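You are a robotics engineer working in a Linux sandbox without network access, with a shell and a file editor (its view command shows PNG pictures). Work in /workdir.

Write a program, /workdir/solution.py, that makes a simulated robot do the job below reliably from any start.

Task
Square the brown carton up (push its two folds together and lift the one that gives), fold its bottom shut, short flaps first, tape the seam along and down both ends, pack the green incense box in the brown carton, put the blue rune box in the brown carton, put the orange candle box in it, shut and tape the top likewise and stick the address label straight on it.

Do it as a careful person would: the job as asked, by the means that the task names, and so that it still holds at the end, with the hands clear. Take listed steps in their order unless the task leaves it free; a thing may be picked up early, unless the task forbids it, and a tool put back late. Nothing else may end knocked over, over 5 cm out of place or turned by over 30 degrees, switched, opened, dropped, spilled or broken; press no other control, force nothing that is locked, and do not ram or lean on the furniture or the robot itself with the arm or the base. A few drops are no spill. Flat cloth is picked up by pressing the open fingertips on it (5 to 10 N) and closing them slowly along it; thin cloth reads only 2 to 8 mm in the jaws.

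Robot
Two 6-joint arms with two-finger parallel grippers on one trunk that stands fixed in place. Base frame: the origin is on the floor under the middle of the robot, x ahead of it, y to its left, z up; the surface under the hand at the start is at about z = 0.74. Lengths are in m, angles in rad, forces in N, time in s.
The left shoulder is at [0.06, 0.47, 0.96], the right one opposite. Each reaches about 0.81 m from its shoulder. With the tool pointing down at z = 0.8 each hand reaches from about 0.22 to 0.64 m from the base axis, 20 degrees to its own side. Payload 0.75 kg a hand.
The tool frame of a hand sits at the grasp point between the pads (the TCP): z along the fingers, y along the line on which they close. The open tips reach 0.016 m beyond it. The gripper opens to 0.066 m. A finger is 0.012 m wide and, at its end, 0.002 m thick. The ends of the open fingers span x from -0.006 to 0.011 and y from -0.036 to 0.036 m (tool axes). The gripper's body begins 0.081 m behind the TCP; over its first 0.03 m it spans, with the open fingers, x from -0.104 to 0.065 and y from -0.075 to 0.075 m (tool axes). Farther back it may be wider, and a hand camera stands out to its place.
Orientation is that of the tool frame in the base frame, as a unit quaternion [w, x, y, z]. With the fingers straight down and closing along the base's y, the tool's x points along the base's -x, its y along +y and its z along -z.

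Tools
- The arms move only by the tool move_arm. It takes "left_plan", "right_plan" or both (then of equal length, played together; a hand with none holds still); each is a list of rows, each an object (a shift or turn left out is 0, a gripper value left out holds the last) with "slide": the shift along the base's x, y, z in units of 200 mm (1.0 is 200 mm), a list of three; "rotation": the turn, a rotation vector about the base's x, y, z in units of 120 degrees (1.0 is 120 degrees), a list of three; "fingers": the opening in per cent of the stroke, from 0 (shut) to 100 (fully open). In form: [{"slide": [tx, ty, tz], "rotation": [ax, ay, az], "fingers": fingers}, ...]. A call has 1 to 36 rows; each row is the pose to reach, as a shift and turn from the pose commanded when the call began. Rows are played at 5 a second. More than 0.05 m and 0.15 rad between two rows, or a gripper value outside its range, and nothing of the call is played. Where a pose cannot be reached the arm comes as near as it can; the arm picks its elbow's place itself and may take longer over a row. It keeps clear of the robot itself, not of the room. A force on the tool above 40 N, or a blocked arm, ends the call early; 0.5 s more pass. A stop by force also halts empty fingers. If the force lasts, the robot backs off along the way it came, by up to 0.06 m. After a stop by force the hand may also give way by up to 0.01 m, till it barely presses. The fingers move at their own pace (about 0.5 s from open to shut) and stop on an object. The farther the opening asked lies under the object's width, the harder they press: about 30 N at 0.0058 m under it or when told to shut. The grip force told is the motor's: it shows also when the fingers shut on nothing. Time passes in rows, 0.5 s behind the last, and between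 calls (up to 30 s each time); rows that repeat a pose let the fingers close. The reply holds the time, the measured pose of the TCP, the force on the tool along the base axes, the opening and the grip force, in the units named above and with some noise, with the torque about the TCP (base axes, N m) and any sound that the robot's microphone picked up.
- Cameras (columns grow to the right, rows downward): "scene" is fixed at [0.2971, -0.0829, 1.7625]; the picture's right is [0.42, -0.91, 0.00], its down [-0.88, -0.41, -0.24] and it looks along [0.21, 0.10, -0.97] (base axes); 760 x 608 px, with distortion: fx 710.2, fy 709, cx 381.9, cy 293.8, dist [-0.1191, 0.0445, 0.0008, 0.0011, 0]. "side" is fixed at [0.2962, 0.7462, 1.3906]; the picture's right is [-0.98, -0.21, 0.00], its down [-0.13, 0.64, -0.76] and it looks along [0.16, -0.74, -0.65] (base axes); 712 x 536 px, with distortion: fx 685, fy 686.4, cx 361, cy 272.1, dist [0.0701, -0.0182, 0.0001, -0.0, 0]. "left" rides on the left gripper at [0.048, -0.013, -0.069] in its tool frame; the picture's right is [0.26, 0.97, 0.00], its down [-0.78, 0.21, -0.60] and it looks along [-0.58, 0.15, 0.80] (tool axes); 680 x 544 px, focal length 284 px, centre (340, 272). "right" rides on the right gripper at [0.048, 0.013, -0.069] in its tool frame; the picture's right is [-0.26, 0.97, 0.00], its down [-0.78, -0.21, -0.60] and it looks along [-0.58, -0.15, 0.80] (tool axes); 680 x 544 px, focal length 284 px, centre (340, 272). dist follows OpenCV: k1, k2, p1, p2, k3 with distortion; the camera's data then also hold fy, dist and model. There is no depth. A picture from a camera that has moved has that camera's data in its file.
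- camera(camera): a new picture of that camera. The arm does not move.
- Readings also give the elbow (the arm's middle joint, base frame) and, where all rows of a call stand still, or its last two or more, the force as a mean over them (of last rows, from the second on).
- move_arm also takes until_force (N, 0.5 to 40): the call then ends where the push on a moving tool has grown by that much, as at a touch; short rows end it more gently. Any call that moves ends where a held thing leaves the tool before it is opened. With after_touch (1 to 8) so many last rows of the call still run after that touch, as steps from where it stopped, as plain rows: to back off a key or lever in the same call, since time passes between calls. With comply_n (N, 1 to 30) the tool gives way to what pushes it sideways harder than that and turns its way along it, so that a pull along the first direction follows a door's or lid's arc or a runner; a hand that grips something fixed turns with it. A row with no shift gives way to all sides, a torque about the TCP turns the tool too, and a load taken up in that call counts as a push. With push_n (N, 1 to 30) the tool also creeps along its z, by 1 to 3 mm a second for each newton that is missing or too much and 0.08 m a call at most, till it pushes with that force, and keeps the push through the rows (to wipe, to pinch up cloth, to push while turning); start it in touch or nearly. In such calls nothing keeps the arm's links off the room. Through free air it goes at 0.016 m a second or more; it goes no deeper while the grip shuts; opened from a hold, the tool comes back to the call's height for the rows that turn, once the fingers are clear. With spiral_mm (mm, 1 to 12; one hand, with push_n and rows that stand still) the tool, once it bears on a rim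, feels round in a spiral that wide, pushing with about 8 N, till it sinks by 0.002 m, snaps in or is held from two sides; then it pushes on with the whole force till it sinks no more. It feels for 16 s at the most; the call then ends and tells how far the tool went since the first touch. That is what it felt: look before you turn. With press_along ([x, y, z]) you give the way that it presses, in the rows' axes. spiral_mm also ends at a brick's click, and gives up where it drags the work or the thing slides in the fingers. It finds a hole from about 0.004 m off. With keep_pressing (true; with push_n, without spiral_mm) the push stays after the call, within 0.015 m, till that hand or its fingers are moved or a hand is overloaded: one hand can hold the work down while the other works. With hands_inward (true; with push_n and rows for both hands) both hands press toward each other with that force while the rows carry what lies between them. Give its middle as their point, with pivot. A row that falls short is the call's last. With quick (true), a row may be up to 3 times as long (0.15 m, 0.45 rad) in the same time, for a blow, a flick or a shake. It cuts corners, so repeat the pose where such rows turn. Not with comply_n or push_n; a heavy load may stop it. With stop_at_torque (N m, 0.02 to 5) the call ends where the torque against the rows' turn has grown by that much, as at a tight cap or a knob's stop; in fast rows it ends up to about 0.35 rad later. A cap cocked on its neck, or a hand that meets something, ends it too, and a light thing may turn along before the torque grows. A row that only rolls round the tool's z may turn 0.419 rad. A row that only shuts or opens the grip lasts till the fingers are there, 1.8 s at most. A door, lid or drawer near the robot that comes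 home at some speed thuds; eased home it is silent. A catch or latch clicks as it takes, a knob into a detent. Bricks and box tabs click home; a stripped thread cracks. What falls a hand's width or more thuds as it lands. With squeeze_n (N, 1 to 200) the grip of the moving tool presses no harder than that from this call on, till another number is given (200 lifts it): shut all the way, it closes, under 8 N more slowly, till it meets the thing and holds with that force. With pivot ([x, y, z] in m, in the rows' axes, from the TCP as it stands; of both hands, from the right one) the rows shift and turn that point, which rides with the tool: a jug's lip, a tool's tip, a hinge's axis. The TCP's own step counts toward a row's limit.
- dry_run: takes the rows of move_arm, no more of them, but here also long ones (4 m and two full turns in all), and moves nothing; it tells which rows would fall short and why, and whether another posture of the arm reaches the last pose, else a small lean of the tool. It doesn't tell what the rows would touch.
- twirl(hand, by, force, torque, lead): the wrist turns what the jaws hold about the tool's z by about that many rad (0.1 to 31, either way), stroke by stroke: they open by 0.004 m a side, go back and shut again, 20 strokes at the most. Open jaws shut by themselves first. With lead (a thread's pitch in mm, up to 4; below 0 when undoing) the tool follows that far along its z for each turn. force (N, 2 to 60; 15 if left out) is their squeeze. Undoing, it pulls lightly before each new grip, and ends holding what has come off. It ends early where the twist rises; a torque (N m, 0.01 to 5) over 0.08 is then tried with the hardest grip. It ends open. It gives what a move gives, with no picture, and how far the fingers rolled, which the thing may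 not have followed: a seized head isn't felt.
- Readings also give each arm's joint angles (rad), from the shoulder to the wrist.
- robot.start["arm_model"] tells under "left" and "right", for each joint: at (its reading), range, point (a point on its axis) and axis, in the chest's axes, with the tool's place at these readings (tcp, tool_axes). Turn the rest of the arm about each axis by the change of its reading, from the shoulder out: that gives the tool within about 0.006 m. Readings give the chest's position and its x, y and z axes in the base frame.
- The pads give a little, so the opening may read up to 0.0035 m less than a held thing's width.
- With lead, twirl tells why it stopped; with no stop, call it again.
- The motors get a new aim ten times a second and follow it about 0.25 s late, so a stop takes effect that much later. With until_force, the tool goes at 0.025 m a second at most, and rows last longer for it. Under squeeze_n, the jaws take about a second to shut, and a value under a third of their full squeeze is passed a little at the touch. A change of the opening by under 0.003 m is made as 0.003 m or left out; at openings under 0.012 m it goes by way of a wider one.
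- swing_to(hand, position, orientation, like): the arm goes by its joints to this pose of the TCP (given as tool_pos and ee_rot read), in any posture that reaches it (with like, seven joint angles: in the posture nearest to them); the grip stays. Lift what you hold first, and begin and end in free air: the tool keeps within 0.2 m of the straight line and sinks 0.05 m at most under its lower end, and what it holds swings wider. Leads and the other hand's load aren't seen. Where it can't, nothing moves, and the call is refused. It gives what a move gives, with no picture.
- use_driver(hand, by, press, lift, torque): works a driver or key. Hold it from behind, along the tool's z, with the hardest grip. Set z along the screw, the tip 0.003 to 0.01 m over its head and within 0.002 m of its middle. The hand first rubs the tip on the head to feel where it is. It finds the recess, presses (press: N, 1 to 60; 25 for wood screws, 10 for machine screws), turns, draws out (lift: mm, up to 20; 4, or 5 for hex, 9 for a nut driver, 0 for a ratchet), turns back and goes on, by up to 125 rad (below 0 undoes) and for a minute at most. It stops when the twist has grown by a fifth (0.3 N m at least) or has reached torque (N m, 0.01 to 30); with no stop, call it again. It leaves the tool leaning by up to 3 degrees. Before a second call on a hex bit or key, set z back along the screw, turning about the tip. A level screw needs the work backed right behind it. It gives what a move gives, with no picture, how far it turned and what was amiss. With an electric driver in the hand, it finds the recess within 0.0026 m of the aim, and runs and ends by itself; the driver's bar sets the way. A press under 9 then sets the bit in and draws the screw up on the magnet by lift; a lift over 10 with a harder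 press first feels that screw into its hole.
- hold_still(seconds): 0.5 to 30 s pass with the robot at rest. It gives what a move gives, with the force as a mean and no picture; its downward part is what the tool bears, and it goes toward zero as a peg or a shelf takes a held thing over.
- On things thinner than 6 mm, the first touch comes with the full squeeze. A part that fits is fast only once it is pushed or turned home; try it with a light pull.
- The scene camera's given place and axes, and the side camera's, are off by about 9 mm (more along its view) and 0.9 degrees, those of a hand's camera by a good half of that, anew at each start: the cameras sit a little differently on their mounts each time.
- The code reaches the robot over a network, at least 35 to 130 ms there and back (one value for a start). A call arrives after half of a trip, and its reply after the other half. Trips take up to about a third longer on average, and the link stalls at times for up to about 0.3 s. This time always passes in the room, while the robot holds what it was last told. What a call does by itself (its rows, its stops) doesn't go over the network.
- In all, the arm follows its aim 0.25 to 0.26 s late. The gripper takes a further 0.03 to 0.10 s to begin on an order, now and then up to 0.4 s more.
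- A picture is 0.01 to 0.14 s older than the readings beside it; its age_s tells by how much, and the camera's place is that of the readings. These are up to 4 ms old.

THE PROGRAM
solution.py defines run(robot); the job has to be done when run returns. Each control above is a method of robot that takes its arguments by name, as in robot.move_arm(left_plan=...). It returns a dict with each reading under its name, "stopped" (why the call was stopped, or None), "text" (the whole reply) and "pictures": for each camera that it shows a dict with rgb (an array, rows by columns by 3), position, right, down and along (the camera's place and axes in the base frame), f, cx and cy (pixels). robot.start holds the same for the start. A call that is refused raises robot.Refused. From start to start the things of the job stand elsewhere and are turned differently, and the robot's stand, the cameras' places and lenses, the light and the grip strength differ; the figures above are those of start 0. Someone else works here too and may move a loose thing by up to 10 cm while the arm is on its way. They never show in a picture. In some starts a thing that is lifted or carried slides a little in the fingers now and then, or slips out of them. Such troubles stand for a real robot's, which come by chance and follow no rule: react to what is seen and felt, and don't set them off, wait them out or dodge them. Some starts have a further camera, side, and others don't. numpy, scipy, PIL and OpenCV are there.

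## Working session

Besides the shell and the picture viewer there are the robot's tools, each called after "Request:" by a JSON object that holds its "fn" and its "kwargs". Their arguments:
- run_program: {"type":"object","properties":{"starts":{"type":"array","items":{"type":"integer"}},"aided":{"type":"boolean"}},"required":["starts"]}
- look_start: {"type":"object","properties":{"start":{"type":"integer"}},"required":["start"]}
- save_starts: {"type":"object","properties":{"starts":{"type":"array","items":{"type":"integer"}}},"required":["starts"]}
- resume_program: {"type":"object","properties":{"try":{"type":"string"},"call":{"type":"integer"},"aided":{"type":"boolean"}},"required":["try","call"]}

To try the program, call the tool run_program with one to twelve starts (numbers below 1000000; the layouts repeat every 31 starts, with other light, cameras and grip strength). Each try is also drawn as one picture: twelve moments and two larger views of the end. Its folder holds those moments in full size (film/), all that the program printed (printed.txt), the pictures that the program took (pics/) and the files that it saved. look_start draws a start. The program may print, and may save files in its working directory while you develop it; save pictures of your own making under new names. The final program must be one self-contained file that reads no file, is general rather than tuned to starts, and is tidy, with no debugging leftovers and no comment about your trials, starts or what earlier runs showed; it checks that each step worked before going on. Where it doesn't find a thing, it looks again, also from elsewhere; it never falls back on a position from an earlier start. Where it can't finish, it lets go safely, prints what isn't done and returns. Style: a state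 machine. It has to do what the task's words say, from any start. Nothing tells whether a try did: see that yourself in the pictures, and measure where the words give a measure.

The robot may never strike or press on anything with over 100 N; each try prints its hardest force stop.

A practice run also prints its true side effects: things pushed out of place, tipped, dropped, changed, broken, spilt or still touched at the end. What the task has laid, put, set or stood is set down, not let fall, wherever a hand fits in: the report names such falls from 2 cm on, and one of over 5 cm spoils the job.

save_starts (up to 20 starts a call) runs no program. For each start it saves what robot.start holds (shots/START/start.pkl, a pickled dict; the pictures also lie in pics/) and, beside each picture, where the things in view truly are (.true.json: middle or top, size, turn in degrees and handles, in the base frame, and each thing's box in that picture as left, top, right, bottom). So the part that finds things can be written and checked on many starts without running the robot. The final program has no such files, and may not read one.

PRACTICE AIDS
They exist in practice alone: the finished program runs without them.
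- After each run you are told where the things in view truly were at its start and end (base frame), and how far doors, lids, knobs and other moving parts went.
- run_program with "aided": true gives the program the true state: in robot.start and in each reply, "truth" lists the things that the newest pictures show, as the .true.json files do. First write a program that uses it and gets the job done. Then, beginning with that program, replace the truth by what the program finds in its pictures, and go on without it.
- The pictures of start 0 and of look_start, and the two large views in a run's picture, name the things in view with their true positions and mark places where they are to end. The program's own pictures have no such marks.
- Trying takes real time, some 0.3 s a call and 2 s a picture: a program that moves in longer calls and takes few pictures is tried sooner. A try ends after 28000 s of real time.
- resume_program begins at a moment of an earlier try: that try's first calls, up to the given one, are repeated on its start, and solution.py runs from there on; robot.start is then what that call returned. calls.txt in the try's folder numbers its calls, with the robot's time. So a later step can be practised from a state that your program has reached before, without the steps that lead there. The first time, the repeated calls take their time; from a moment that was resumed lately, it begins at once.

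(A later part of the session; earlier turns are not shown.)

```bash
cd /workdir; cat p/f_cell.py p/z_dbg.py core.py t2.py; cat sl.sh show.sh last.sh
```

```text
# ------------------------------------------------------------------ the workplace

REST = vec(1.1, -0.45, 2.2, 0, 1.1, 0)
STUDIES = ((-10, 30, 0), (-20, 0, 0), (-50, 0, 0), (-50, 10, 90), (-50, 30, 0), (-50, 10, -90), (-80, 35, 0), (-90, 0, 0))
SURE = 0.6              # from this agreement on a thing counts as seen


def around(*axes):
    """All combinations of these values; the first of each axis is the one liked best."""
    return list(itertools.product(*axes))


def strays(best, weights):
    """A cost for options that grows with their distance from the best one."""
    return lambda *option: float(np.abs(np.subtract(option, best)) @ weights)


class Cell(Body):
    """The robot among its things: it finds them, keeps track of them and moves between them."""

    def __init__(self, robot):
        super().__init__(robot)
        self.carton, self.gun, self.feeder, self.leaflet = Carton(), make_gun(), make_feeder(), make_leaflet()
        self.boxes = [make_box(name) for name in BOXES]
        self.trays = [make_tray("order board", 0.19, 0.26), make_tray("tape gun board", 0.27, 0.34)]
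        self.things = []                # those that stand at a known place
        self.edge = 0.2                 # of the table, towards the robot

    # -------------------------------------------------------------- getting about

    @property
    def table(self):
        return Solid((self.edge + 0.5, 0, TABLE - 0.05), (1, 3, 0.1))

    def surroundings(self, *but):
        """What must not be touched, but for the table."""
        room = [Solid((-0.1, 0, 0.73), (0.6, 1.6, 0.2)), Solid((self.edge + 0.7, 0, 1.2), (0.2, 3, 1))]
        return room + solids_of([thing for thing in self.things if thing not in but])

    def obstacles(self, *but):
        return [self.table] + self.surroundings(*but)

    def travel(self, arm, posture, opening=None, allowed=None):
        postures = route(arm, posture, self.obstacles(), self.other(arm).balls(), opening, allowed)
        self.pass_through(arm, postures, opening)

    def rest(self, *arms):
        for arm in arms or self.arms:
            if np.abs(arm.goal - REST).max() > 0.01:
                self.travel(arm, REST)

    def withdraw(self, arm):
        """Draw the fingers back from whatever they are at, as far as the arm can follow."""
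        here, solids = arm.aim, self.obstacles()
        ends = [here.backed(back).moved(Z * up) for back, up in ((0.05, 0.04), (0.06, 0), (0.03, 0.02), (0, 0.05))]
        for end in ends:
            postures = arm.ik(filled([here, end], 0.01), np.sign(arm.goal[4]))
            room = clearance(arm.balls(postures), solids, (), self.other(arm).balls())
            if ease(np.vstack([arm.goal, postures])) > -0.1 and room[-1] >= min(room[0], 0.01):
                return self.go({arm: Step(end)}, 0.01)

    # -------------------------------------------------------------- looking

    def glance(self, arm, target, distance, heading, lean, roll=0):
        """A picture from a hand's camera with the target just over the fingers, taken from about these angles."""
        ahead = arm.camera.mount @ (Rx(rad(20)) @ Z * distance)

        def pose(turn, tilt, farther):
            axes = aim((heading + turn) * arm.side, lean + tilt, roll * arm.side)
            return [Step(Pose(target - axes @ ahead, axes)).backed(farther)]

        way = ways(arm, pose, around((0, -15, 15, -30, 30), (0, 10, -10, 20, 35), (0, 0.05)), self.obstacles(), (), STROKE,
                   self.other(arm).balls(), strays((0, 0, 0), (0.004, 0.006, 2)), least=0.02, enough=0.03)
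        if way is None:
            return []
        self.travel(arm, way.start, STROKE)
        return [self.picture(arm.camera)]

    def visit(self, arm, point, distance=0.26):
        """A picture of a place from the side of the arm's shoulder."""
        towards = point - arm.shoulder
        return self.glance(arm, point, distance, deg(math.atan2(towards[1], towards[0])) * arm.side, 10)

    def arm_for(self, thing):
        return self.left if thing.centre[1] > 0 else self.right

    def track(self, thing, views, spread=ROUGHLY, reaches=(12, 6, 3, 2)):
        """Correct a thing's pose from where it is thought to be; tells how well the pictures then agree."""
        thing.put(thing.ground, spread)
        fit([thing], views, self.things, reaches)
        return agreement(thing, views, self.things)

    def search(self, thing, views, near, reach, yaws=None, refine=None):
        """Look for a thing by its colours within reach of a point; tells how well the best find agrees."""
        yaws = ramp(0, thing.symmetry, rad(8)) if yaws is None else yaws
        finds = []
        for score, ground in candidates(thing, views[0], near, reach, yaws, solids_of(self.things, thing), self.edge):
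            thing.put(ground)
            share = (refine or self.track)(thing, views)
            finds.append((share + score, share * (score > 0.1), thing.ground, [g.value.copy() for g in thing.guesses()[1:]]))
        _, share, ground, values = max(finds, key=lambda find: find[0])
        thing.put(ground)
        for guess, value in zip(thing.guesses()[1:], values):
            guess.value = value
        return share

    def find(self, thing, view, near=(0.5, 0), reach=0.7, yaws=None):
        """Find a thing in the scene camera's view, else from the hands, and count it among the known ones."""
        found = self.search(thing, [view], near, reach, yaws) > SURE
        for x, y in around((0.5, 0.35, 0.65), (0.4, -0.45, 0.05, -0.65)):
            if not found and max(abs(x - near[0]), abs(y - near[1])) < reach + 0.2:
                views = self.visit(self.left if y > 0 else self.right, vec(x, y, TABLE), 0.36)
                found = bool(views) and self.search(thing, views, (x, y), 0.2, yaws) > SURE
        if not found:
            raise Trouble(f"the {thing.name} is not to be seen")
        if thing not in self.things:
            self.things.append(thing)

    def spot(self, thing):
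        """Make sure where a thing on a tray is, from the scene camera and from a hand."""
        view = self.picture(self.scene)
        if self.track(thing, [view], CLOSELY, (4, 2)) < SURE:
            self.rest()
            self.find(thing, self.picture(self.scene))
        if self.track(thing, self.visit(self.arm_for(thing), thing.centre), CLOSELY, (8, 4, 2)) < SURE:
            raise Trouble(f"the {thing.name} is not where it was")

    def confirm(self, thing, cameras):
        """A last look before touching a thing: follow it by millimetres, but give up if it has been moved."""
        before = thing.ground
        share = self.track(thing, [self.picture(camera) for camera in cameras], CLOSELY, (8, 4, 2))
        if share < SURE * 0.8 or before.gap(thing.ground)[0] > 0.012:
            thing.put(before)
            raise Trouble(f"the {thing.name} is not where it was")

    def orient_flat_carton(self, view):
        """Lying flat it has the same outline either way round; the slots between its flaps tell which it is."""
        carton, depths = self.carton, []
        grounds = [carton.ground, carton.ground @ flat_pose(-WIDTH, 0, math.pi)]
        across = np.array([[(LENGTH / 2 - WIDTH + x, y, TABLE + 0.011) for y in np.r_[-0.115:-0.06:8j, 0.06:0.115:8j]]
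                           for x in np.r_[-0.012:0.012:25j]])
        for ground in grounds:
            light = View.sample(view.light, view.project(ground @ across)).mean(1)
            depths.append(light.min() / np.median(light))
        carton.put(grounds[int(np.argmin(depths))])

    def survey(self):
        """Find everything, and learn from many views of it how the arms and cameras are off."""
        self.things = []
        view = self.picture(self.scene)
        self.edge = table_edge(view)
        if self.search(self.leaflet, [view], (self.edge + 0.47, 0), 0.15, np.radians(np.r_[-36:37:6])) > SURE / 2:
            self.things.append(self.leaflet)
        for thing in self.boxes + [self.feeder, self.gun]:
            self.find(thing, view)
        for tray, thing in zip(self.trays, (self.feeder, self.gun)):
            if self.search(tray, [view], thing.centre, 0.13) > SURE / 2:
                self.things.append(tray)
        self.find(self.carton, view, (0.45, 0), 0.25)
        self.orient_flat_carton(view)

        marks, tours = [self.carton, self.feeder] + self.boxes, []
        for arm in self.arms:
            tour = [v for angles in STUDIES for v in self.glance(arm, self.carton.centre + Y * arm.side * 0.05, 0.29, *angles)]
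            tour += [v for thing in marks[1:] + [self.gun] if self.arm_for(thing) is arm for v in self.visit(arm, thing.centre)]
            tours.append(tour)
            self.rest(arm)
        later = self.picture(self.scene)
        for thing in marks + [self.gun]:
            if agreement(thing, [later], self.things) < agreement(thing, [view], self.things) - 0.25:
                raise Trouble(f"the {thing.name} has been moved")
        self.calibrate([view], tours, marks)

    def calibrate(self, views, tours, marks):
        for tour in tours:
            for count, reaches in ((1, (45, 30, 18, 10, 6)), (2, (15, 8)), (4, (15, 8, 5)), (len(tour), (12, 6))):
                fit(marks, views + tour[:count], self.things, reaches, calibrate=True)
            views = views + tour
        fit([thing for thing in self.things if thing not in marks], views, self.things, (30, 15, 6))
        fit(self.things, views, self.things, (8, 4, 2.5, 2), calibrate=True)
        self.edge = table_edge(views[0])
        if min(np.median([agreement(self.carton, [view], self.things) for view in tour]) for tour in tours) < SURE:
            for guess in {guess for view in views for guess in view.guesses()}:
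                guess.value[:] = 0
            raise Trouble("the hands' pictures do not fit together")

    # -------------------------------------------------------------- the carton

    def scan(self, views, index, values, parts):
        """Set one of the carton's angles to the value at which the edges of these parts show best."""
        form, others, scores = self.carton.form, solids_of(self.things, self.carton), []
        for value in values:
            form.value[index] = value
            outlines = [Outline(view, self.carton, others, parts).match(5) for view in views]
            scores.append(sum(((o.clarity * np.exp(-(o.offset / 6) ** 2) - 0.35) * (0.6 + 0.4 * o.rim)).sum() for o in outlines)
                          - 2 * abs(value - form.expected[index]) / form.spread[index])
        form.value[index] = values[int(np.argmax(scores))]

    def read_carton(self, carton, views):
        """Fit the carton's pose and those of its angles that are in doubt."""
        form = carton.form
        form.value = form.expected.copy()
        self.track(carton, views, ROUGHLY, (24, 14, 8))
        for index in np.flatnonzero(form.spread > 5):
            values = np.arange(-96, 131, 4.0) if index else np.arange(2, 111, 4.0)
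            values = values[np.abs(values - form.expected[index]) <= 3 * form.spread[index]]
            self.scan(views, index, values, [3 + index] if index else None)
        return self.track(carton, views, ROUGHLY, (8, 5, 3, 2))

    def watch(self, **angles):
        """Look at the carton from above and from both sides. The angles are those that may have changed."""
        carton = self.carton
        carton.expect(**angles)
        views = [view for arm in self.arms for view in self.glance(arm, carton.middle.p + Z * 0.03, 0.38, -75, 38)]
        views, before = [self.picture(self.scene)] + views, carton.ground
        share = self.read_carton(carton, views)
        if share < 0.72:
            kept = carton.ground, carton.form.value.copy()
            carton.form.value = carton.form.expected.copy()
            carton.put(before)
            found = self.search(carton, views, carton.centre, 0.16, before.yaw + np.radians(np.r_[-80:81:8]), self.read_carton)
            if found < share:
                carton.put(kept[0])
                carton.form.value = kept[1]
            share = max(share, found)
        carton.expect()
        if share < SURE:
            raise Trouble("the carton is not as expected")
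        return views


# ---- debugging aids (development builds only)
import pickle, time, traceback
np.set_printoptions(precision=4, suppress=True, linewidth=170)
_LOG = open('log.txt', 'w')
def log(*a): print(*a, file=_LOG); _LOG.flush()
REC, TRUTH, LIVE = [], {}, set()
def _see(r):
    LIVE.clear()
    for t in r.get('truth', []): TRUTH[t['name']] = t; LIVE.add(t['name'])
_call = Body.call
def _dcall(self, name, **kw):
    try: r = _call(self, name, **kw)
    except Trouble as e: log(len(REC), e); raise
    _see(r)
    REC.append((name, kw.get('camera'), {k: v for k, v in r.items() if k not in ('pictures', 'text')}))
    if r.get('stopped'): log(len(REC), 'STOP', r['stopped'][:150])
    for k in r:
        if 'reach' in k or 'hear' in k: log(len(REC), k, r[k])
    return r
Body.call = _dcall
def tground(t, turn=0): return flat_pose(t['centre'][0], t['centre'][1], rad(t['yaw'] + turn))
def save(robot): pickle.dump(({k: v for k, v in robot.start.items() if k not in ('pictures', 'text')}, REC), open('rec.pkl', 'wb'))
"""offline loader of the program's parts"""
import glob,json,pickle,sys,os,time
for _f in sorted(glob.glob('/workdir/p/[a-y]_*.py')): exec(compile(open(_f).read(),_f,'exec'))
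from mosaic import mosaic
np.set_printoptions(precision=4, suppress=True, linewidth=170)
class Still:
    class Refused(Exception): pass
    def __init__(s,start): s.start=start
def shot(n): return pickle.load(open(f'/workdir/shots/{n}/start.pkl','rb'))
def truth(s):
    th={}
    for f in glob.glob(f'/workdir/shots/{s}/pics/*.true.json'):
        for t in json.load(open(f))['things']: th[t['name']]=t
    return th
def draw(view,things,scale=1,reach=2,others=None):
    im=np.clip(view.rgb[...,::-1],0,255); im=(255*(im/255.)**0.8).astype('u1').copy()
    im=cv2.resize(im,None,fx=scale,fy=scale,interpolation=cv2.INTER_CUBIC)
    for t in things:
        o=Outline(view,t,solids_of(others or things,t)).match(reach)
        for p,c,r in zip(o.pixels,o.clarity,o.rim):
            cv2.circle(im,tuple(np.int32((p+0.5)*scale*8-4)),8,((0,255,0) if r else (255,255,0)) if c>0.5 else (0,0,255),-1,shift=3)
    return im
def pic(f):
    d=json.load(open(f[:-4]+'.json')); d['rgb']=cv2.imread(f)[...,::-1].copy()
    for k in('position','right','down','along','dist'):
        if k in d: d[k]=np.array(d[k],float)
    return d
def replay(d,cls=None,upto=10**9):
    start,rec=pickle.load(open(d+'/rec.pkl','rb'))[:2]; start=dict(start,pictures={c:pic(f'{d}/pics/000_{c}.png') for c in('left','right','scene')})
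    b=(cls or Cell)(Still(start)); views=[]; files=[f for f in sorted(glob.glob(d+'/pics/*.png'),key=lambda f:int(f.split('/')[-1].split('_')[0])) if '/000_' not in f]; T={t['name']:t for t in start.get('truth',[])}
    for i,(name,cam,r) in enumerate(rec[:upto]):
        if 'left_tool_pos' in r:
            for a in b.arms: a.take(r)
        if name=='camera':
            views.append(View({'scene':b.scene,'left':b.left.camera,'right':b.right.camera}[cam],pic(files[len(views)]),b.arms)); views[-1].call=i+1; views[-1].truth={t['name']:t for t in r.get('truth',[])}
        for t in r.get('truth',[]): T.setdefault(t['name'],t)
    return b,views,T
def tground(t,turn=0): return flat_pose(t['centre'][0],t['centre'][1],rad(t['yaw']+turn))
DATA=['runs/063_start6']+sorted(glob.glob('runs/064_*'))
exec(open('/workdir/core.py').read())
class Off(Cell):
    def picture(s,c): return s.V.pop(0) if len(s.V)>1 else s.V[0]
    def rest(s,*a): pass
    def glance(s,arm,*a,**k): return [s.V.pop(0)] if s.V[0].camera.arm is arm else []
if __name__=='__main__':
  for d in [DATA[int(i)] for i in sys.argv[1:]]:
    t0=time.process_time(); b,V,T=replay(d,Off); b.V=V+[V[0]]; b.survey(); s=f'{d[-2:]} {time.process_time()-t0:.0f}s n={len(b.things)} edge {b.edge:.3f}'
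    for th in [b.carton]+b.boxes+[b.feeder]+b.trays:
        n={'label feeder':'address label'}.get(th.name,th.name)
        if n in T: g=tground(T[n],{'brown carton':180,'label feeder':90}.get(th.name,0)); s+=f"| {(th.ground.p[0]-g.p[0])*1e3:.0f},{(th.ground.p[1]-g.p[1])*1e3:.0f}"
    print(s,[round(agreement(t,V,b.things),2) for t in b.things],np.sort([agreement(b.carton,[x],b.things) for x in V[1:]])[[1,4,10]].round(2),(b.left.mounting.value*1e3).round(),(b.right.mounting.value*1e3).round())
#!/bin/bash
d=$(./last.sh); cut -c1-200 $d/log.txt; tail -8 $d/printed.txt | cut -c1-300
[ $# -gt 0 ] && python3 crop.py "$@"
#!/bin/bash
# show.sh [cols] [scale] [grep]
d=$(./last.sh); cut -c1-220 $d/log.txt; cat $d/printed.txt | tail -8 | cut -c1-300
python3 mosaic.py v/m.png ${1:-4} ${2:-0.6} $(ls $d/pics/*.png | grep -v /000_ | grep -E "${3:-.}" | tail -${4:-12})
#!/bin/bash
ls -d /workdir/runs/* | tail -${1:-1} | head -1
```

```bash
cd /workdir; for f in ex/sq.py ex/fl2.py ex/fl3.py ex/gun.py ex/gun2.py ex/tp.py ex/e32.py ex/e33.py; do echo "#### $f"; cat $f; done
```

```text
#### ex/sq.py
FC=vec(-0.003,0,0.016); RC=vec(0.0095,0,0.016)
def at_pt(p,R,pt): return Pose(p-R@pt,R)
def cpose(b):
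    t=b.truth['brown carton']; return flat_pose(t['centre'][0],t['centre'][1],rad(t['yaw']+90),0.74)
def rep(b,t): log(t,st(b.left)); log('   ',st(b.right)); log('   ',cart(b))
def pushes(b,plans,**k):
    """plans: {arm:[(pose,force,point)]}"""
    out={}
    for a,pl in plans.items():
        q=a.goal; out[a]=[]
        for pose,f,pt in pl:
            q=follow(a.hand,q,pose); out[a].append(Step(q,None,(f,pt)))
    return b.play(out,**k)
def ang(b):
    if 'brown carton left wall' in b.live: return b.truth['brown carton left wall']['now']
    if 'brown carton right wall' in b.live: return b.truth['brown carton right wall']['now']
    if 'brown carton back wall' in b.live: return 180-b.truth['brown carton back wall']['now']
    return -1
def parts(b):
    for n in sorted(b.live):
        t=b.truth[n]
        if 'carton' in n: log('   ',n[13:],t.get('centre',t.get('top')),t.get('now',''),t.get('yaw',''),t.get('tilt',''))
def square(b,C,shift=-0.05,zr=0.007,top=121):
    L,R=b.left,b.right
    dz={L:0.,R:0.}
    def rp(y,z,lean=18): return at_pt(C@vec(0,y,z+dz[R]),C.R@aim(90,lean),FC)
    def lp(y,z,lean=16): return at_pt(C@vec(0,y,z+dz[L]+0.0125*math.sin(rad(lean))),C.R@aim(-90,lean),FC)
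    def fc(a): return C.inv()@(a.pose@FC)
    b.go({R:rp(-0.275,0.03),L:lp(0.125,0.026)},opening=0.0); b.settle(L,R); cam(b,'side')
    b.go({R:rp(-0.272,0.008),L:lp(0.122,0.004)},0.01)
    b.go({R:rp(-0.272,-0.001),L:lp(0.122,-0.005)},0.003)
    for a in(L,R): dz[a]=(a.pose@RC)[2]-0.74
    b.go({R:rp(-0.272,zr+0.002),L:lp(0.122,0.0)}); b.go({R:rp(-0.268,zr)}); b.settle(R,within=0.0006)
    def at(th,F,inl=0,outr=0):
        t=rad(min(th,88)); p=rad(max(0,th-88))
        Ky,Kz=-0.11-0.15*math.cos(t),0.15*math.sin(t)+0.0035
        Ay,Az=-0.11+0.22*math.cos(p),0.22*math.sin(p)
        sh=shift*(1-math.cos(t))
        d=C.R@unit(vec(0,Ay-Ky,Az+0.0035-Kz))
        return (rp(Ky+sh-outr,Kz-0.0087+zr+outr*0.3,np.interp(th,[100,135],[18,30])),d*F,FC),(lp(Ay+sh-inl,Az,np.interp(th,[35,88],[16,46])),-d*F*vec(1,1,min(1,p*10))-Z*np.interp(th,[10,40,80,85],[3,1.5,1.5,0]),FC)
    def do(seq,name):
        a=[at(*x) for x in seq]; pushes(b,{R:[x[0] for x in a],L:[x[1] for x in a]})
        d=norm(fc(L)-fc(R)); th=deg(math.acos(min(1,(d*d-0.22**2-0.15**2)/0.066)))+1.2
        log(name,'th(d)=%.1f'%th,'eL',np.round((L.tip-L.aim@TIP)*1e3),'eR',np.round((R.tip-R.aim@TIP)*1e3),ang(b),cart(b)[-40:])
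        return th
    pushes(b,{R:[(rp(y,zr),Z*0,FC) for y in(-0.265,-0.262,-0.26)],L:[(lp(y,0),-Z*3,FC) for y in(0.118,0.114,0.11)]})
    do([(2,f) for f in(2,4,6,8)],'press')
    do([(3,8),(4,9),(5,10),(6,11),(6,12),(6,13)],'lift')
    do([(t,13.5) for t in np.arange(7.5,24.1,1.5)],24)
    do([(t,np.interp(t,[24,35,50,80],[13,8,4,2])) for t in range(26,81,2)],80)
    do([(t,2) for t in range(82,131,2)],130); do([(132,3),(134,4),(135,5),(135,5)],135)
    do([(135,3),(135,1)]+[(t,0.5) for t in range(133,104,-2)],'ease')
    for u0 in(0,0.5): do([(105-17*u,0,0.012*u,0.012*u) for u in np.linspace(u0,u0+0.5,7)[1:]],'ease')
    b.go({R:R.aim.moved(C.R@vec(0,-0.03,0.02)),L:L.aim.moved(C.R@vec(0,0.03,0.002))},0.008); rep(b,'free')
    b.go({R:R.aim.moved(C.R@vec(0,-0.08,0.05)),L:[L.aim.moved(C.R@vec(0,0.02,0.05)),L.aim.moved(C.R@vec(0,0.1,0.16))]}); cam(b,'side','scene'); log(cart(b),ang(b))
def turn(b,K0,K1,o0=-45,gam=35,N=7,up=0.0):
    """K: centre of the walls, y along the length; turned by +90 deg about its y."""
    L,R=b.left,b.right
    G={}
    for a in(L,R):
        Rt=Ry(rad(o0))@aim(-90*a.side,90-gam)
        G[a]=at_pt(vec(0,0.1135*a.side,up),Rt,FC)
    def out(a,d): return (K0@G[a]).moved(K0.R@Y*a.side*d)
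    for a in(L,R):
        q=best(a,out(a,0.05).moved(Z*0.1)); log(np.degrees(q)); b.play({a:b.joint_path(a,q)})
    b.go({a:out(a,0.025) for a in G},opening=0.066); b.settle(L,R); cam(b,'side')
    def hold(K,f): return {a:(K@G[a],-K.R@Y*a.side*f+Z*0.5*min(1,f/N),FC) for a in G}
    def do(seq,name):
        h=[hold(*x) for x in seq]; pushes(b,{a:[x[a] for x in h] for a in G}); rep(b,name)
    b.go({a:out(a,0) for a in G},0.006)
    do([(K0,N*i/4) for i in range(1,5)],'squeeze')
    def mid(u):
        K=K0.toward(K1,u); t=u*math.pi/2
        low=0.0785*math.cos(t)+0.1265*math.sin(t)
        K.p[2]=0.74+low+0.012
        return K
    do([(K0.toward(mid(0),u),N) for u in(0.5,1)]+[(mid(u),N) for u in np.linspace(0,0.5,9)[1:]],'half'); cam(b,'side')
    do([(mid(u),N) for u in np.linspace(0.5,1,9)[1:]],'turned')
    do([(mid(1).toward(K1,u),N) for u in(0.3,0.6,0.8,1)],'down'); cam(b,'side')
    do([(K1,N*i/4) for i in range(3,-1,-1)],'ease')
    b.go({a:(K1@G[a]).moved(K1.R@Y*a.side*0.03) for a in G},0.008)
    b.go({a:(K1@G[a]).moved(K1.R@Y*a.side*0.09+Z*0.1+vec(-0.05,0,0)) for a in G}); cam(b,'side','scene'); true_carton(b)
def flap_grip(a,al,h,beta,s=0.055):
    """tool in the lying carton's frame (origin: centre of walls; flaps toward -x)"""
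    return Pose((-0.0475,0.11175*a.side,0))@Pose(R=Rz(-a.side*rad(beta)))@Pose((-s,0,h),aim(0,90-al))
def stand(b,K0,K1,al=25,h=0.015,beta=22,foot=0.1265):
    L,R=b.left,b.right; A=(L,R)
    def back(a,d): T=K0@flap_grip(a,al,h,0); return T.moved(-T.R[:,2]*d)
    for a in A:
        q=branch(a,[back(a,0.06).moved(Z*0.08),back(a,0),K0.toward(K1,0.5).moved(Z*0.04)@flap_grip(a,al,h,beta),K1.moved(Z*0.01)@flap_grip(a,al,h,beta)]); b.play({a:b.joint_path(a,q)})
    b.go({a:back(a,0.06) for a in A},opening=0.04); b.settle(L,R); cam(b,'side')
    b.go({a:back(a,0) for a in A},0.015); rep(b,'at')
    b.play({a:[Step(a.goal,0.0)]*2 for a in A}); rep(b,'grip')
    def mid(u):
        K=K0.toward(K1,u); t=u*math.pi/2
        K.p[2]=0.74+0.0785*math.cos(t)+foot*math.sin(t)+0.01
        return K
    def do(seq,name): b.trace({a:[K@flap_grip(a,al,h,bb) for K,bb in seq] for a in A}); rep(b,name)
    do([(K0.toward(mid(0),u),0) for u in(0.5,1)]+[(mid(u),beta*min(1,2*u)) for u in np.linspace(0,0.5,9)[1:]],'half'); cam(b,'side')
    do([(mid(u),beta) for u in np.linspace(0.5,1,9)[1:]],'turned'); log([np.degrees(a.q).round() for a in A])
    b.settle(L,R); rep(b,'settled')
    do([(mid(1).toward(K1,u),beta) for u in(0.3,0.6,0.8,1)],'down'); cam(b,'side')
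    b.play({a:[Step(a.goal,0.066)]*2 for a in A}); rep(b,'open')
    b.go({a:[a.aim.moved(-a.aim.R[:,2]*0.045),at_tip(vec(0.35,0.25*a.side,1.02),aim(-50*a.side,10))] for a in A}); cam(b,'side','scene'); true_carton(b)
#### ex/fl2.py
MID=vec(0.004,0,0.016)
def short2(b,U,ends,r=0.052):
    L,R=b.left,b.right; A=(L,R)
    def at(a,f,F=0.0):
        t=rad(f); s=a.side
        p=vec(s*(0.11-r*math.sin(t)+0.0035*math.cos(t)),0,-0.0033+r*math.cos(t)+0.0035*math.sin(t)); n=vec(-s*math.cos(t),0,-math.sin(t))
        lean=np.interp(f,[0,80,105,130,150],[45,45,38,26,10]); pt=vec(np.interp(f,[30,60],[-0.003,0.0095]),0,0.016)
        return at_pt(U@p,U.R@aim(180 if s>0 else 0,lean),pt),U.R@n*F,pt
    for a in A:
        q=branch(a,[at(a,-25)[0].moved(Z*0.05),at(a,0)[0],at(a,90)[0],at(a,140)[0]]); st_=b.joint_path(a,q); st_[0].opening=0; b.play({a:st_})
    b.go({a:at(a,-25)[0] for a in A}); b.settle(L,R); cam(b,'side','scene'); f0=-25; rest=-8
    for e in ends:
        pushes(b,{a:[at(a,f,np.interp(f-rest,[0,10,45],[0,2.5,7])) for f in np.linspace(f0,e,int((e-f0)/7)+2)[1:]] for a in A}); log('at',e,fl(b)); rep(b,''); cam(b,'side')
        f0=e-60; rest=e-42
        pushes(b,{a:[at(a,f,0) for f in np.linspace(e,f0,8)[1:]] for a in A}); log('  rest',fl(b))
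    b.go({a:[at(a,60)[0],at(a,60)[0].moved(Z*0.08+U.R@X*a.side*0.1)] for a in A}); cam(b,'side','scene'); true_carton(b)
def long2(b,U,ends,r=0.058,x=0.0):
    L,R=b.left,b.right; A=(L,R)
    def at(a,f,F=0.0):
        t=rad(f); s=-a.side
        p=vec(x+a.side*np.interp(f,[30,80],[0,0.015]),s*(0.075-r*math.sin(t)+0.0035*math.cos(t)),0.0008+r*math.cos(t)+0.0035*math.sin(t)); n=vec(0,-s*math.cos(t),-math.sin(t))
        Rt=aim(172,48) if a is L else aim(-22,48)
        return at_pt(U@p,U.R@Rt,MID),U.R@n*F,MID
    for a in A:
        q=branch(a,[at(a,-20)[0].moved(Z*0.035),at(a,0)[0],at(a,90)[0]]); st_=b.joint_path(a,q); st_[0].opening=0; b.play({a:st_})
    b.go({a:at(a,-20)[0] for a in A}); b.settle(L,R); cam(b,'side','scene'); f0=-20
    for e in ends:
        pushes(b,{a:[at(a,f,np.interp(f,[-5,5,90],[0,1.5,4])) for f in np.linspace(f0,e,int((e-f0)/6)+2)[1:]] for a in A}); log('at',e,fl(b)); rep(b,''); cam(b,'side')
        f0=e
        if e>30 and 'bb' in fl(b) and b.truth['brown carton back bottom flap']['now']<e-35: break
    pushes(b,{a:[at(a,f,0) for f in np.linspace(f0,min(f0-30,30),10)[1:]] for a in A}); log('  rest',fl(b))
    b.go({a:a.aim.moved(Z*0.05+U.R@X*a.side*0.1) for a in A}); cam(b,'side','scene'); true_carton(b)
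#### ex/fl3.py
def bridge(b,U,rest=73):
    L,R=b.left,b.right; A=(L,R)
    FAR=vec(0.003,0.0345,0.016)
    def r_(n): log(n,fl(b)); log('    ',st(L)); log('    ',st(R)); true_carton(b)
    def w(x,z,lam,F=0): return at_pt(U@vec(x,-0.008,z),U.R@aim(180,lam,90),FAR),-Z*F,vec(0,0,0.016)
    def lf(s,f,x,F=0.0,r=0.058,a=R):
        t=rad(f); p=vec(x,s*(0.07675-r*math.sin(t)+0.00175*math.cos(t)),0.0008+r*math.cos(t)+0.00175*math.sin(t)); n=vec(0,-s*math.cos(t),-math.sin(t))
        Rt=aim(175,48) if a is L else aim(-25,50)
        return at_pt(U@p,U.R@Rt,MID),U.R@n*F,MID
    def pin(f,back=0,V=0):
        F=U@Pose((0,0.07675,0.0008),Rx(rad(f))); T=F@Pose((-0.085,0,0.05),aim(0,60))
        return T.moved(-T.R[:,2]*back),-Z*V,T.inv()@(F@vec(-0.06,0,0))
    q=branch(L,[w(-0.055,0.09,25)[0],w(-0.05,0,20)[0]]); st_=b.joint_path(L,q); st_[0].opening=0.066; b.play({L:st_})
    q=branch(R,[pin(0,0.06)[0],pin(0)[0],pin(65)[0]]); st_=b.joint_path(R,q); st_[0].opening=0.04; b.play({R:st_})
    b.settle(R); b.go({R:pin(0)[0]},0.015); b.grip(R,0); pushes(b,{R:[pin(0,0,4)]}); r_('pinched')
    b.go({L:w(-0.055,0.03,25)[0]}); b.settle(L); cam(b,'side')
    pushes(b,{L:[w(-0.055+0.002*u,0.03-0.04*u,25-3*u,2*u) for u in np.linspace(0,1,7)[1:]]}); r_('held'); cam(b,'side'); f0=0
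    for e in(15,30,50):
        pushes(b,{R:[pin(f,0,5) for f in np.linspace(f0,e,int((e-f0)/6)+2)[1:]]}); r_('at %d'%e); f0=e
    cam(b,'side')
    b.go({L:[w(-0.051,0.03,22)[0].moved(-U.R@Y*0.008),w(-0.03,0.13,22)[0].moved(-U.R@Y*0.01)]},0.012); r_('out'); cam(b,'side')
    pushes(b,{R:[pin(f,0,5) for f in (55,60,65)]}); r_('at 65')
    b.go({L:w(0.1,0.15,30)[0]})
    q=branch(L,[lf(-1,-20,0.02,a=L)[0].moved(Z*0.035),lf(-1,0,0.02,a=L)[0],lf(-1,90,0.02,a=L)[0]]); st_=b.joint_path(L,q); st_[0].opening=0; b.play({L:st_}); f0=-20
    b.go({L:lf(-1,-20,0.0,a=L)[0]})
    for e in(20,50,90,105):
        pushes(b,{L:[lf(-1,f,0.0+0.02*f/100,np.interp(f,[-5,5,90],[0,1,4]),a=L) for f in np.linspace(f0,e,int((e-f0)/6)+2)[1:]]}); r_('at %d'%e); f0=e
    cam(b,'side')
    pushes(b,{R:[pin(f,0,2) for f in (55,45,38)]}); b.grip(R,0.02); b.go({R:[pin(38,0.07)[0],pin(38,0.07)[0].moved(Z*0.04+U.R@Y*0.03)]}); r_('let go')
    b.go({R:lf(1,15,-0.025)[0]},opening=0.0); f0=15
    for e in(60,90,105):
        pushes(b,{R:[lf(1,f,-0.025,np.interp(f,[30,40,90],[0,1,4])) for f in np.linspace(f0,e,int((e-f0)/6)+2)[1:]]}); r_('at %d'%e); f0=e
    cam(b,'side')
    pushes(b,{L:[lf(-1,f,0.02,a=L) for f in np.linspace(100,30,9)],R:[lf(1,f,-0.025) for f in np.linspace(100,30,9)]}); r_('rest')
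    b.go({a:a.aim.moved(Z*0.05+U.R@X*a.side*0.1) for a in A}); cam(b,'side','scene'); true_carton(b)
#### ex/gun.py
def gunR(th,psi):
    t=vec(math.cos(rad(th)),math.sin(rad(th)),0); gx=-(math.cos(rad(psi))*t+math.sin(rad(psi))*Z); gz=-np.cross(t,Z)
    return np.column_stack([gx,np.cross(gz,gx),gz])
GRIP=Pose((-0.178,0.032,-0.007),Ry(rad(10))@axes_from(-Z,X))
GUN6=flat_pose(0.569,-0.523,rad(27),0.778)@Pose((0.141,-0.05,0))
def take_gun(b):
    R=b.right; T=GUN6@GRIP
    q=branch(R,[T.moved(Z*0.12),T]); b.play({R:b.joint_path(R,q)}); b.go({R:T.moved(Z*0.06)},opening=0.045); b.settle(R); b.go({R:T},0.015); log(st(R))
    b.grip(R,0); R.load=(5.9,GRIP.inv()@vec(-0.12,0.04,0))
    b.go({R:T.moved(Z*0.03)},0.008); b.go({R:T.moved(Z*0.2)},0.015)
def gun_err(b):
    t=b.truth['red tape gun']; G=b.right.pose@GRIP.inv()
    return f"gun{'=' if 'red tape gun' in b.live else '~'} dc={np.round(G.R.T@(t['centre']-G@vec(-0.141,0.05,0))*1000)} dh={np.round(G.R.T@(t['handles'][0]-G@vec(-0.235,0.032,0))*1000)} w={b.right.width*1000:.1f}"
def pin(U,f,back=0,V=0):
    F=U@Pose((0,0.07675,0.0008),Rx(rad(f))); T=F@Pose((-0.085,0,0.05),aim(0,60))
    return T.moved(-T.R[:,2]*back),-Z*V,T.inv()@(F@vec(-0.06,0,0))
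#### ex/gun2.py
def gun_grip(beta,tipx=-0.173,depth=-0.025):
    R=Ry(-rad(beta))@axes_from(-Z,X); return at_pt(vec(tipx,0.032,depth+0.00625*abs(math.sin(rad(beta)))),R,vec(0.00325,0,0.016))
def take2(b,G,beta=15,az=-90,tilt=50,tipx=-0.173):
    """az: where the gun's z tilts to, in its own frame"""
    R=b.right; grip=gun_grip(beta,tipx); T=G@grip; pv=vec(0,-0.0125,-0.026)
    def tl(a): 
        K=Pose(pv,rv(np.cross(Z,vec(math.cos(rad(az)),math.sin(rad(az)),0))*rad(a)))@Pose(-pv)
        low=min((K@vec(*p))[2] for p in((0,-0.0125,-0.026),(0.0125,0,-0.026),(0,-0.008,-0.029),(-0.187,0.005,-0.029),(0.008,0,-0.029)))
        return G@K.moved(Z*(-0.029-low))
    az_=az
    q=branch(R,[T.moved(Z*0.12),T,tl(tilt)@grip,(tl(tilt)@grip).moved(Z*0.1-X*0.05)]); b.play({R:b.joint_path(R,q)})
    b.go({R:T.moved(G.R@vec(-0.006,0,0.06))},opening=0.04); b.settle(R); b.go({R:T.moved(G.R@vec(-0.004,0,0.012))},0.015); b.settle(R); b.go({R:T.moved(-Z*0.001)},0.004); log(st(R))
    b.grip(R,0); grip=G.inv()@R.pose; R.load=(4,grip.inv()@vec(-0.175,0.04,0))
    b.trace({R:[tl(a)@grip for a in np.linspace(0,tilt,11)[1:]]}); log(st(R)); R.load=(5.9,grip.inv()@vec(-0.12,0.04,0))
    b.go({R:R.aim.moved(Z*0.04-X*0.02)},0.012); b.go({R:R.aim.moved(Z*0.12-X*0.1)},0.02)
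    return grip
def gerr(b,grip):
    t=b.truth['red tape gun']; G=b.right.pose@grip.inv()
    return f"gun{'=' if 'red tape gun' in b.live else '~'} dc={np.round(G.R.T@(t['centre']-G@vec(-0.141,0.05,0))*1000)} dh={np.round(G.R.T@(t['handles'][0]-G@vec(-0.235,0.032,0))*1000)} w={b.right.width*1000:.1f}"
def put2(b,G,grip,az=-100,tilt=55):
    R=b.right; pv=vec(0,-0.0125,-0.026)
    def tl(a): 
        K=Pose(pv,rv(np.cross(Z,vec(math.cos(rad(az)),math.sin(rad(az)),0))*rad(a)))@Pose(-pv)
        low=min((K@vec(*p))[2] for p in((0,-0.0125,-0.026),(0.0125,0,-0.026),(0,-0.008,-0.029),(-0.187,0.005,-0.029),(0.008,0,-0.029)))
        return G@K.moved(Z*(-0.029-low))
    T=tl(tilt)@grip
    q=branch(R,[T.moved(Z*0.16-X*0.12),T.moved(Z*0.04-X*0.02),T,G@grip]); b.play({R:b.joint_path(R,q)})
    b.go({R:[T.moved(Z*0.04-X*0.02),T.moved(Z*0.012)]},0.02); b.settle(R); b.go({R:T},0.004); R.load=(4,grip.inv()@vec(-0.175,0.04,0))
    b.trace({R:[tl(a)@grip for a in np.linspace(tilt,0,11)[1:]]}); R.load=None; b.go({R:R.aim}); log(st(R)); b.grip(R,0.04)
    b.go({R:[R.aim.moved(Z*0.06+G.R@X*-0.006),R.aim.moved(Z*0.14-X*0.05)]})
#### ex/tp.py
GRIP46=Pose((-0.179,0.0333,-0.006),rv(vec(-3.111,-0.0092,-0.4108)))
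def hold(U,x,z,F=0,lean=50): return at_pt(U@vec(x,0,z),U.R@aim(180,lean),RC),-Z*F,RC
def gp(U,grip,x,z,psi,F=(0,0),y=0):
    return Pose(U@vec(x,y,z),gunR(deg(U.yaw),psi))@grip,U.R@vec(F[0],0,F[1]),grip.inv().p
def rollat(b,U,grip): return np.round((U.inv()@b.right.pose@grip.inv()).p*1e3,1)
GRIP50=Pose((-0.1843+0.001,0.0323,-0.0106+0.003),rv(vec(3.1382,-0.0036,0.1447)))
def brace(U,z,F=0,x=-0.03): return at_pt(U@vec(x,-0.058,z),U.R@aim(135,58),RC),-Z*F,RC
#### ex/e32.py
def run(robot):
    grip=GRIP50; b=carry_on(robot,{'right':(5.9,grip.inv()@vec(-0.12,0.04,0))}); L,R=b.left,b.right
    cam(b,'side','scene'); U=upframe(true_carton(b))
    def r_(n,*c): cam(b,'side','scene',*c); log(n,'roll',rollat(b,U,grip),st(R),'|',st(L)[17:]); true_carton(b); log('   ',gerr(b,grip))
    q=branch(L,[hold(U,0.05,0.09)[0],hold(U,0.05,0)[0],brace(U,0.03)[0]]); st_=b.joint_path(L,q); st_[0].opening=0.066; b.play({L:st_}); b.settle(L)
    pushes(b,{L:[hold(U,0.05,z,np.interp(z,[0.003,0.05],[15,0])) for z in np.linspace(0.07,0.003,12)]}); r_('held')
    b.go({R:gp(U,grip,-0.14,-0.055,92)[0]},0.02); b.settle(R)
    pushes(b,{R:[gp(U,grip,x,-0.055,92,(f,0)) for x,f in((-0.135,0),(-0.13,0),(-0.126,0),(-0.126,2),(-0.126,4),(-0.126,4))]}); r_('on wall')
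    for z0,z1 in((-0.055,-0.04),(-0.04,-0.02),(-0.02,0.0)):
        pushes(b,{R:[gp(U,grip,-0.126,z,92,(4,0)) for z in np.linspace(z0,z1,4)[1:]]}); log('up',rollat(b,U,grip))
    r_('up')
    pushes(b,{R:[gp(U,grip,x,z,92,(f,0)) for x,z,f in ((-0.125,0.008,2),(-0.123,0.016,0),(-0.118,0.021,0),(-0.112,0.021,0))]+[gp(U,grip,-0.108,0.0155,92,(0,-f)) for f in (0,3,6)]}); r_('over')
    pushes(b,{R:[gp(U,grip,x,0.0155,92,(0,-6)) for x in np.linspace(-0.108,0.0,14)]}); r_('along')
    b.go({L:[hold(U,0.06,0.04)[0],hold(U,0.1,0.05)[0],brace(U,0.04)[0].moved(U.R@vec(0.08,-0.05,0)),brace(U,0.03)[0].moved(U.R@vec(0,-0.01,0))]},opening=0.0); b.settle(L)
    pushes(b,{L:[brace(U,0.01),brace(U,0.003),brace(U,0.003,6),brace(U,0.003,12),brace(U,0.003,15)]}); r_('left on')
    pushes(b,{R:[gp(U,grip,x,0.0155,np.interp(x,[0,0.105],[92,40]),(0,-6)) for x in np.linspace(0.0,0.108,20)]}); r_('along')
    pushes(b,{R:[gp(U,grip,0.1135+0.0125*math.sin(a),0.003+0.0125*math.cos(a),40-a*9,(-3*math.sin(a),-4*math.cos(a))) for a in np.linspace(0,math.pi/2,7)]}); r_('corner')
    pushes(b,{R:[gp(U,grip,0.126,z,25,(-4,0)) for z in np.linspace(0,-0.055,8)]}); r_('down')
    for psi in(35,45,55):
        pushes(b,{R:[gp(U,grip,0.126,-0.055,p,(-4,0)) for p in (psi-5,psi)]}); r_('tilt %d'%psi)
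    b.go({R:gp(U,grip,0.14,-0.055,55)[0]},0.005); r_('off'); b.go({R:gp(U,grip,0.17,-0.055,55)[0]},0.005); r_('off'); b.go({R:gp(U,grip,0.18,0.05,70)[0]},0.01)
    b.go({R:gp(U,grip,0.05,0.12,85,y=0.16)[0]}); b.go({L:L.aim.moved(Z*0.1+U.R@vec(0.15,-0.1,0))},opening=0.066); r_('free','left')
    save(b)
#### ex/e33.py
def run(robot):
    grip=GRIP50; b=carry_on(robot,{'right':(5.9,grip.inv()@vec(-0.12,0.04,0))}); L,R=b.left,b.right
    cam(b,'side','scene'); U=upframe(true_carton(b))
    def r_(n,*c): cam(b,'side','scene',*c); log(n,'roll',rollat(b,U,grip),st(R)[20:]); true_carton(b); log('   ',gerr(b,grip))
    pushes(b,{R:[gp(U,grip,x,z,p,(0,-f)) for x,z,p,f in((0.112,0.0155,38,5),(0.118,0.0155,35,2),(0.124,0.015,32,0),(0.13,0.012,29,0),(0.135,0.006,27,0),(0.136,0.0,25,0),(0.134,-0.005,25,0))]}); r_('past')
    pushes(b,{R:[gp(U,grip,x,-0.006,25,(-f,0)) for x,f in((0.13,0),(0.126,0),(0.126,2),(0.126,4),(0.126,5))]}); r_('on')
    for z0,z1 in((-0.006,-0.02),(-0.02,-0.04),(-0.04,-0.06)):
        pushes(b,{R:[gp(U,grip,0.126,z,25,(-5,0)) for z in np.linspace(z0,z1,4)[1:]]}); log('down',rollat(b,U,grip))
    r_('down')
    for psi in(35,45,55,65,75):
        pushes(b,{R:[gp(U,grip,0.126,-0.06,p,(-4,0)) for p in (psi-5,psi)]}); r_('tilt %d'%psi)
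    b.go({R:gp(U,grip,0.14,-0.06,75)[0]},0.005); r_('off'); b.go({R:gp(U,grip,0.17,-0.06,75)[0]},0.005); r_('off'); b.go({R:gp(U,grip,0.18,0.05,70)[0]},0.01)
    b.go({R:gp(U,grip,0.05,0.12,85,y=0.16)[0]}); b.go({L:L.aim.moved(Z*0.1+U.R@vec(0.15,-0.1,0))},opening=0.066); r_('free','left')
    save(b)
```

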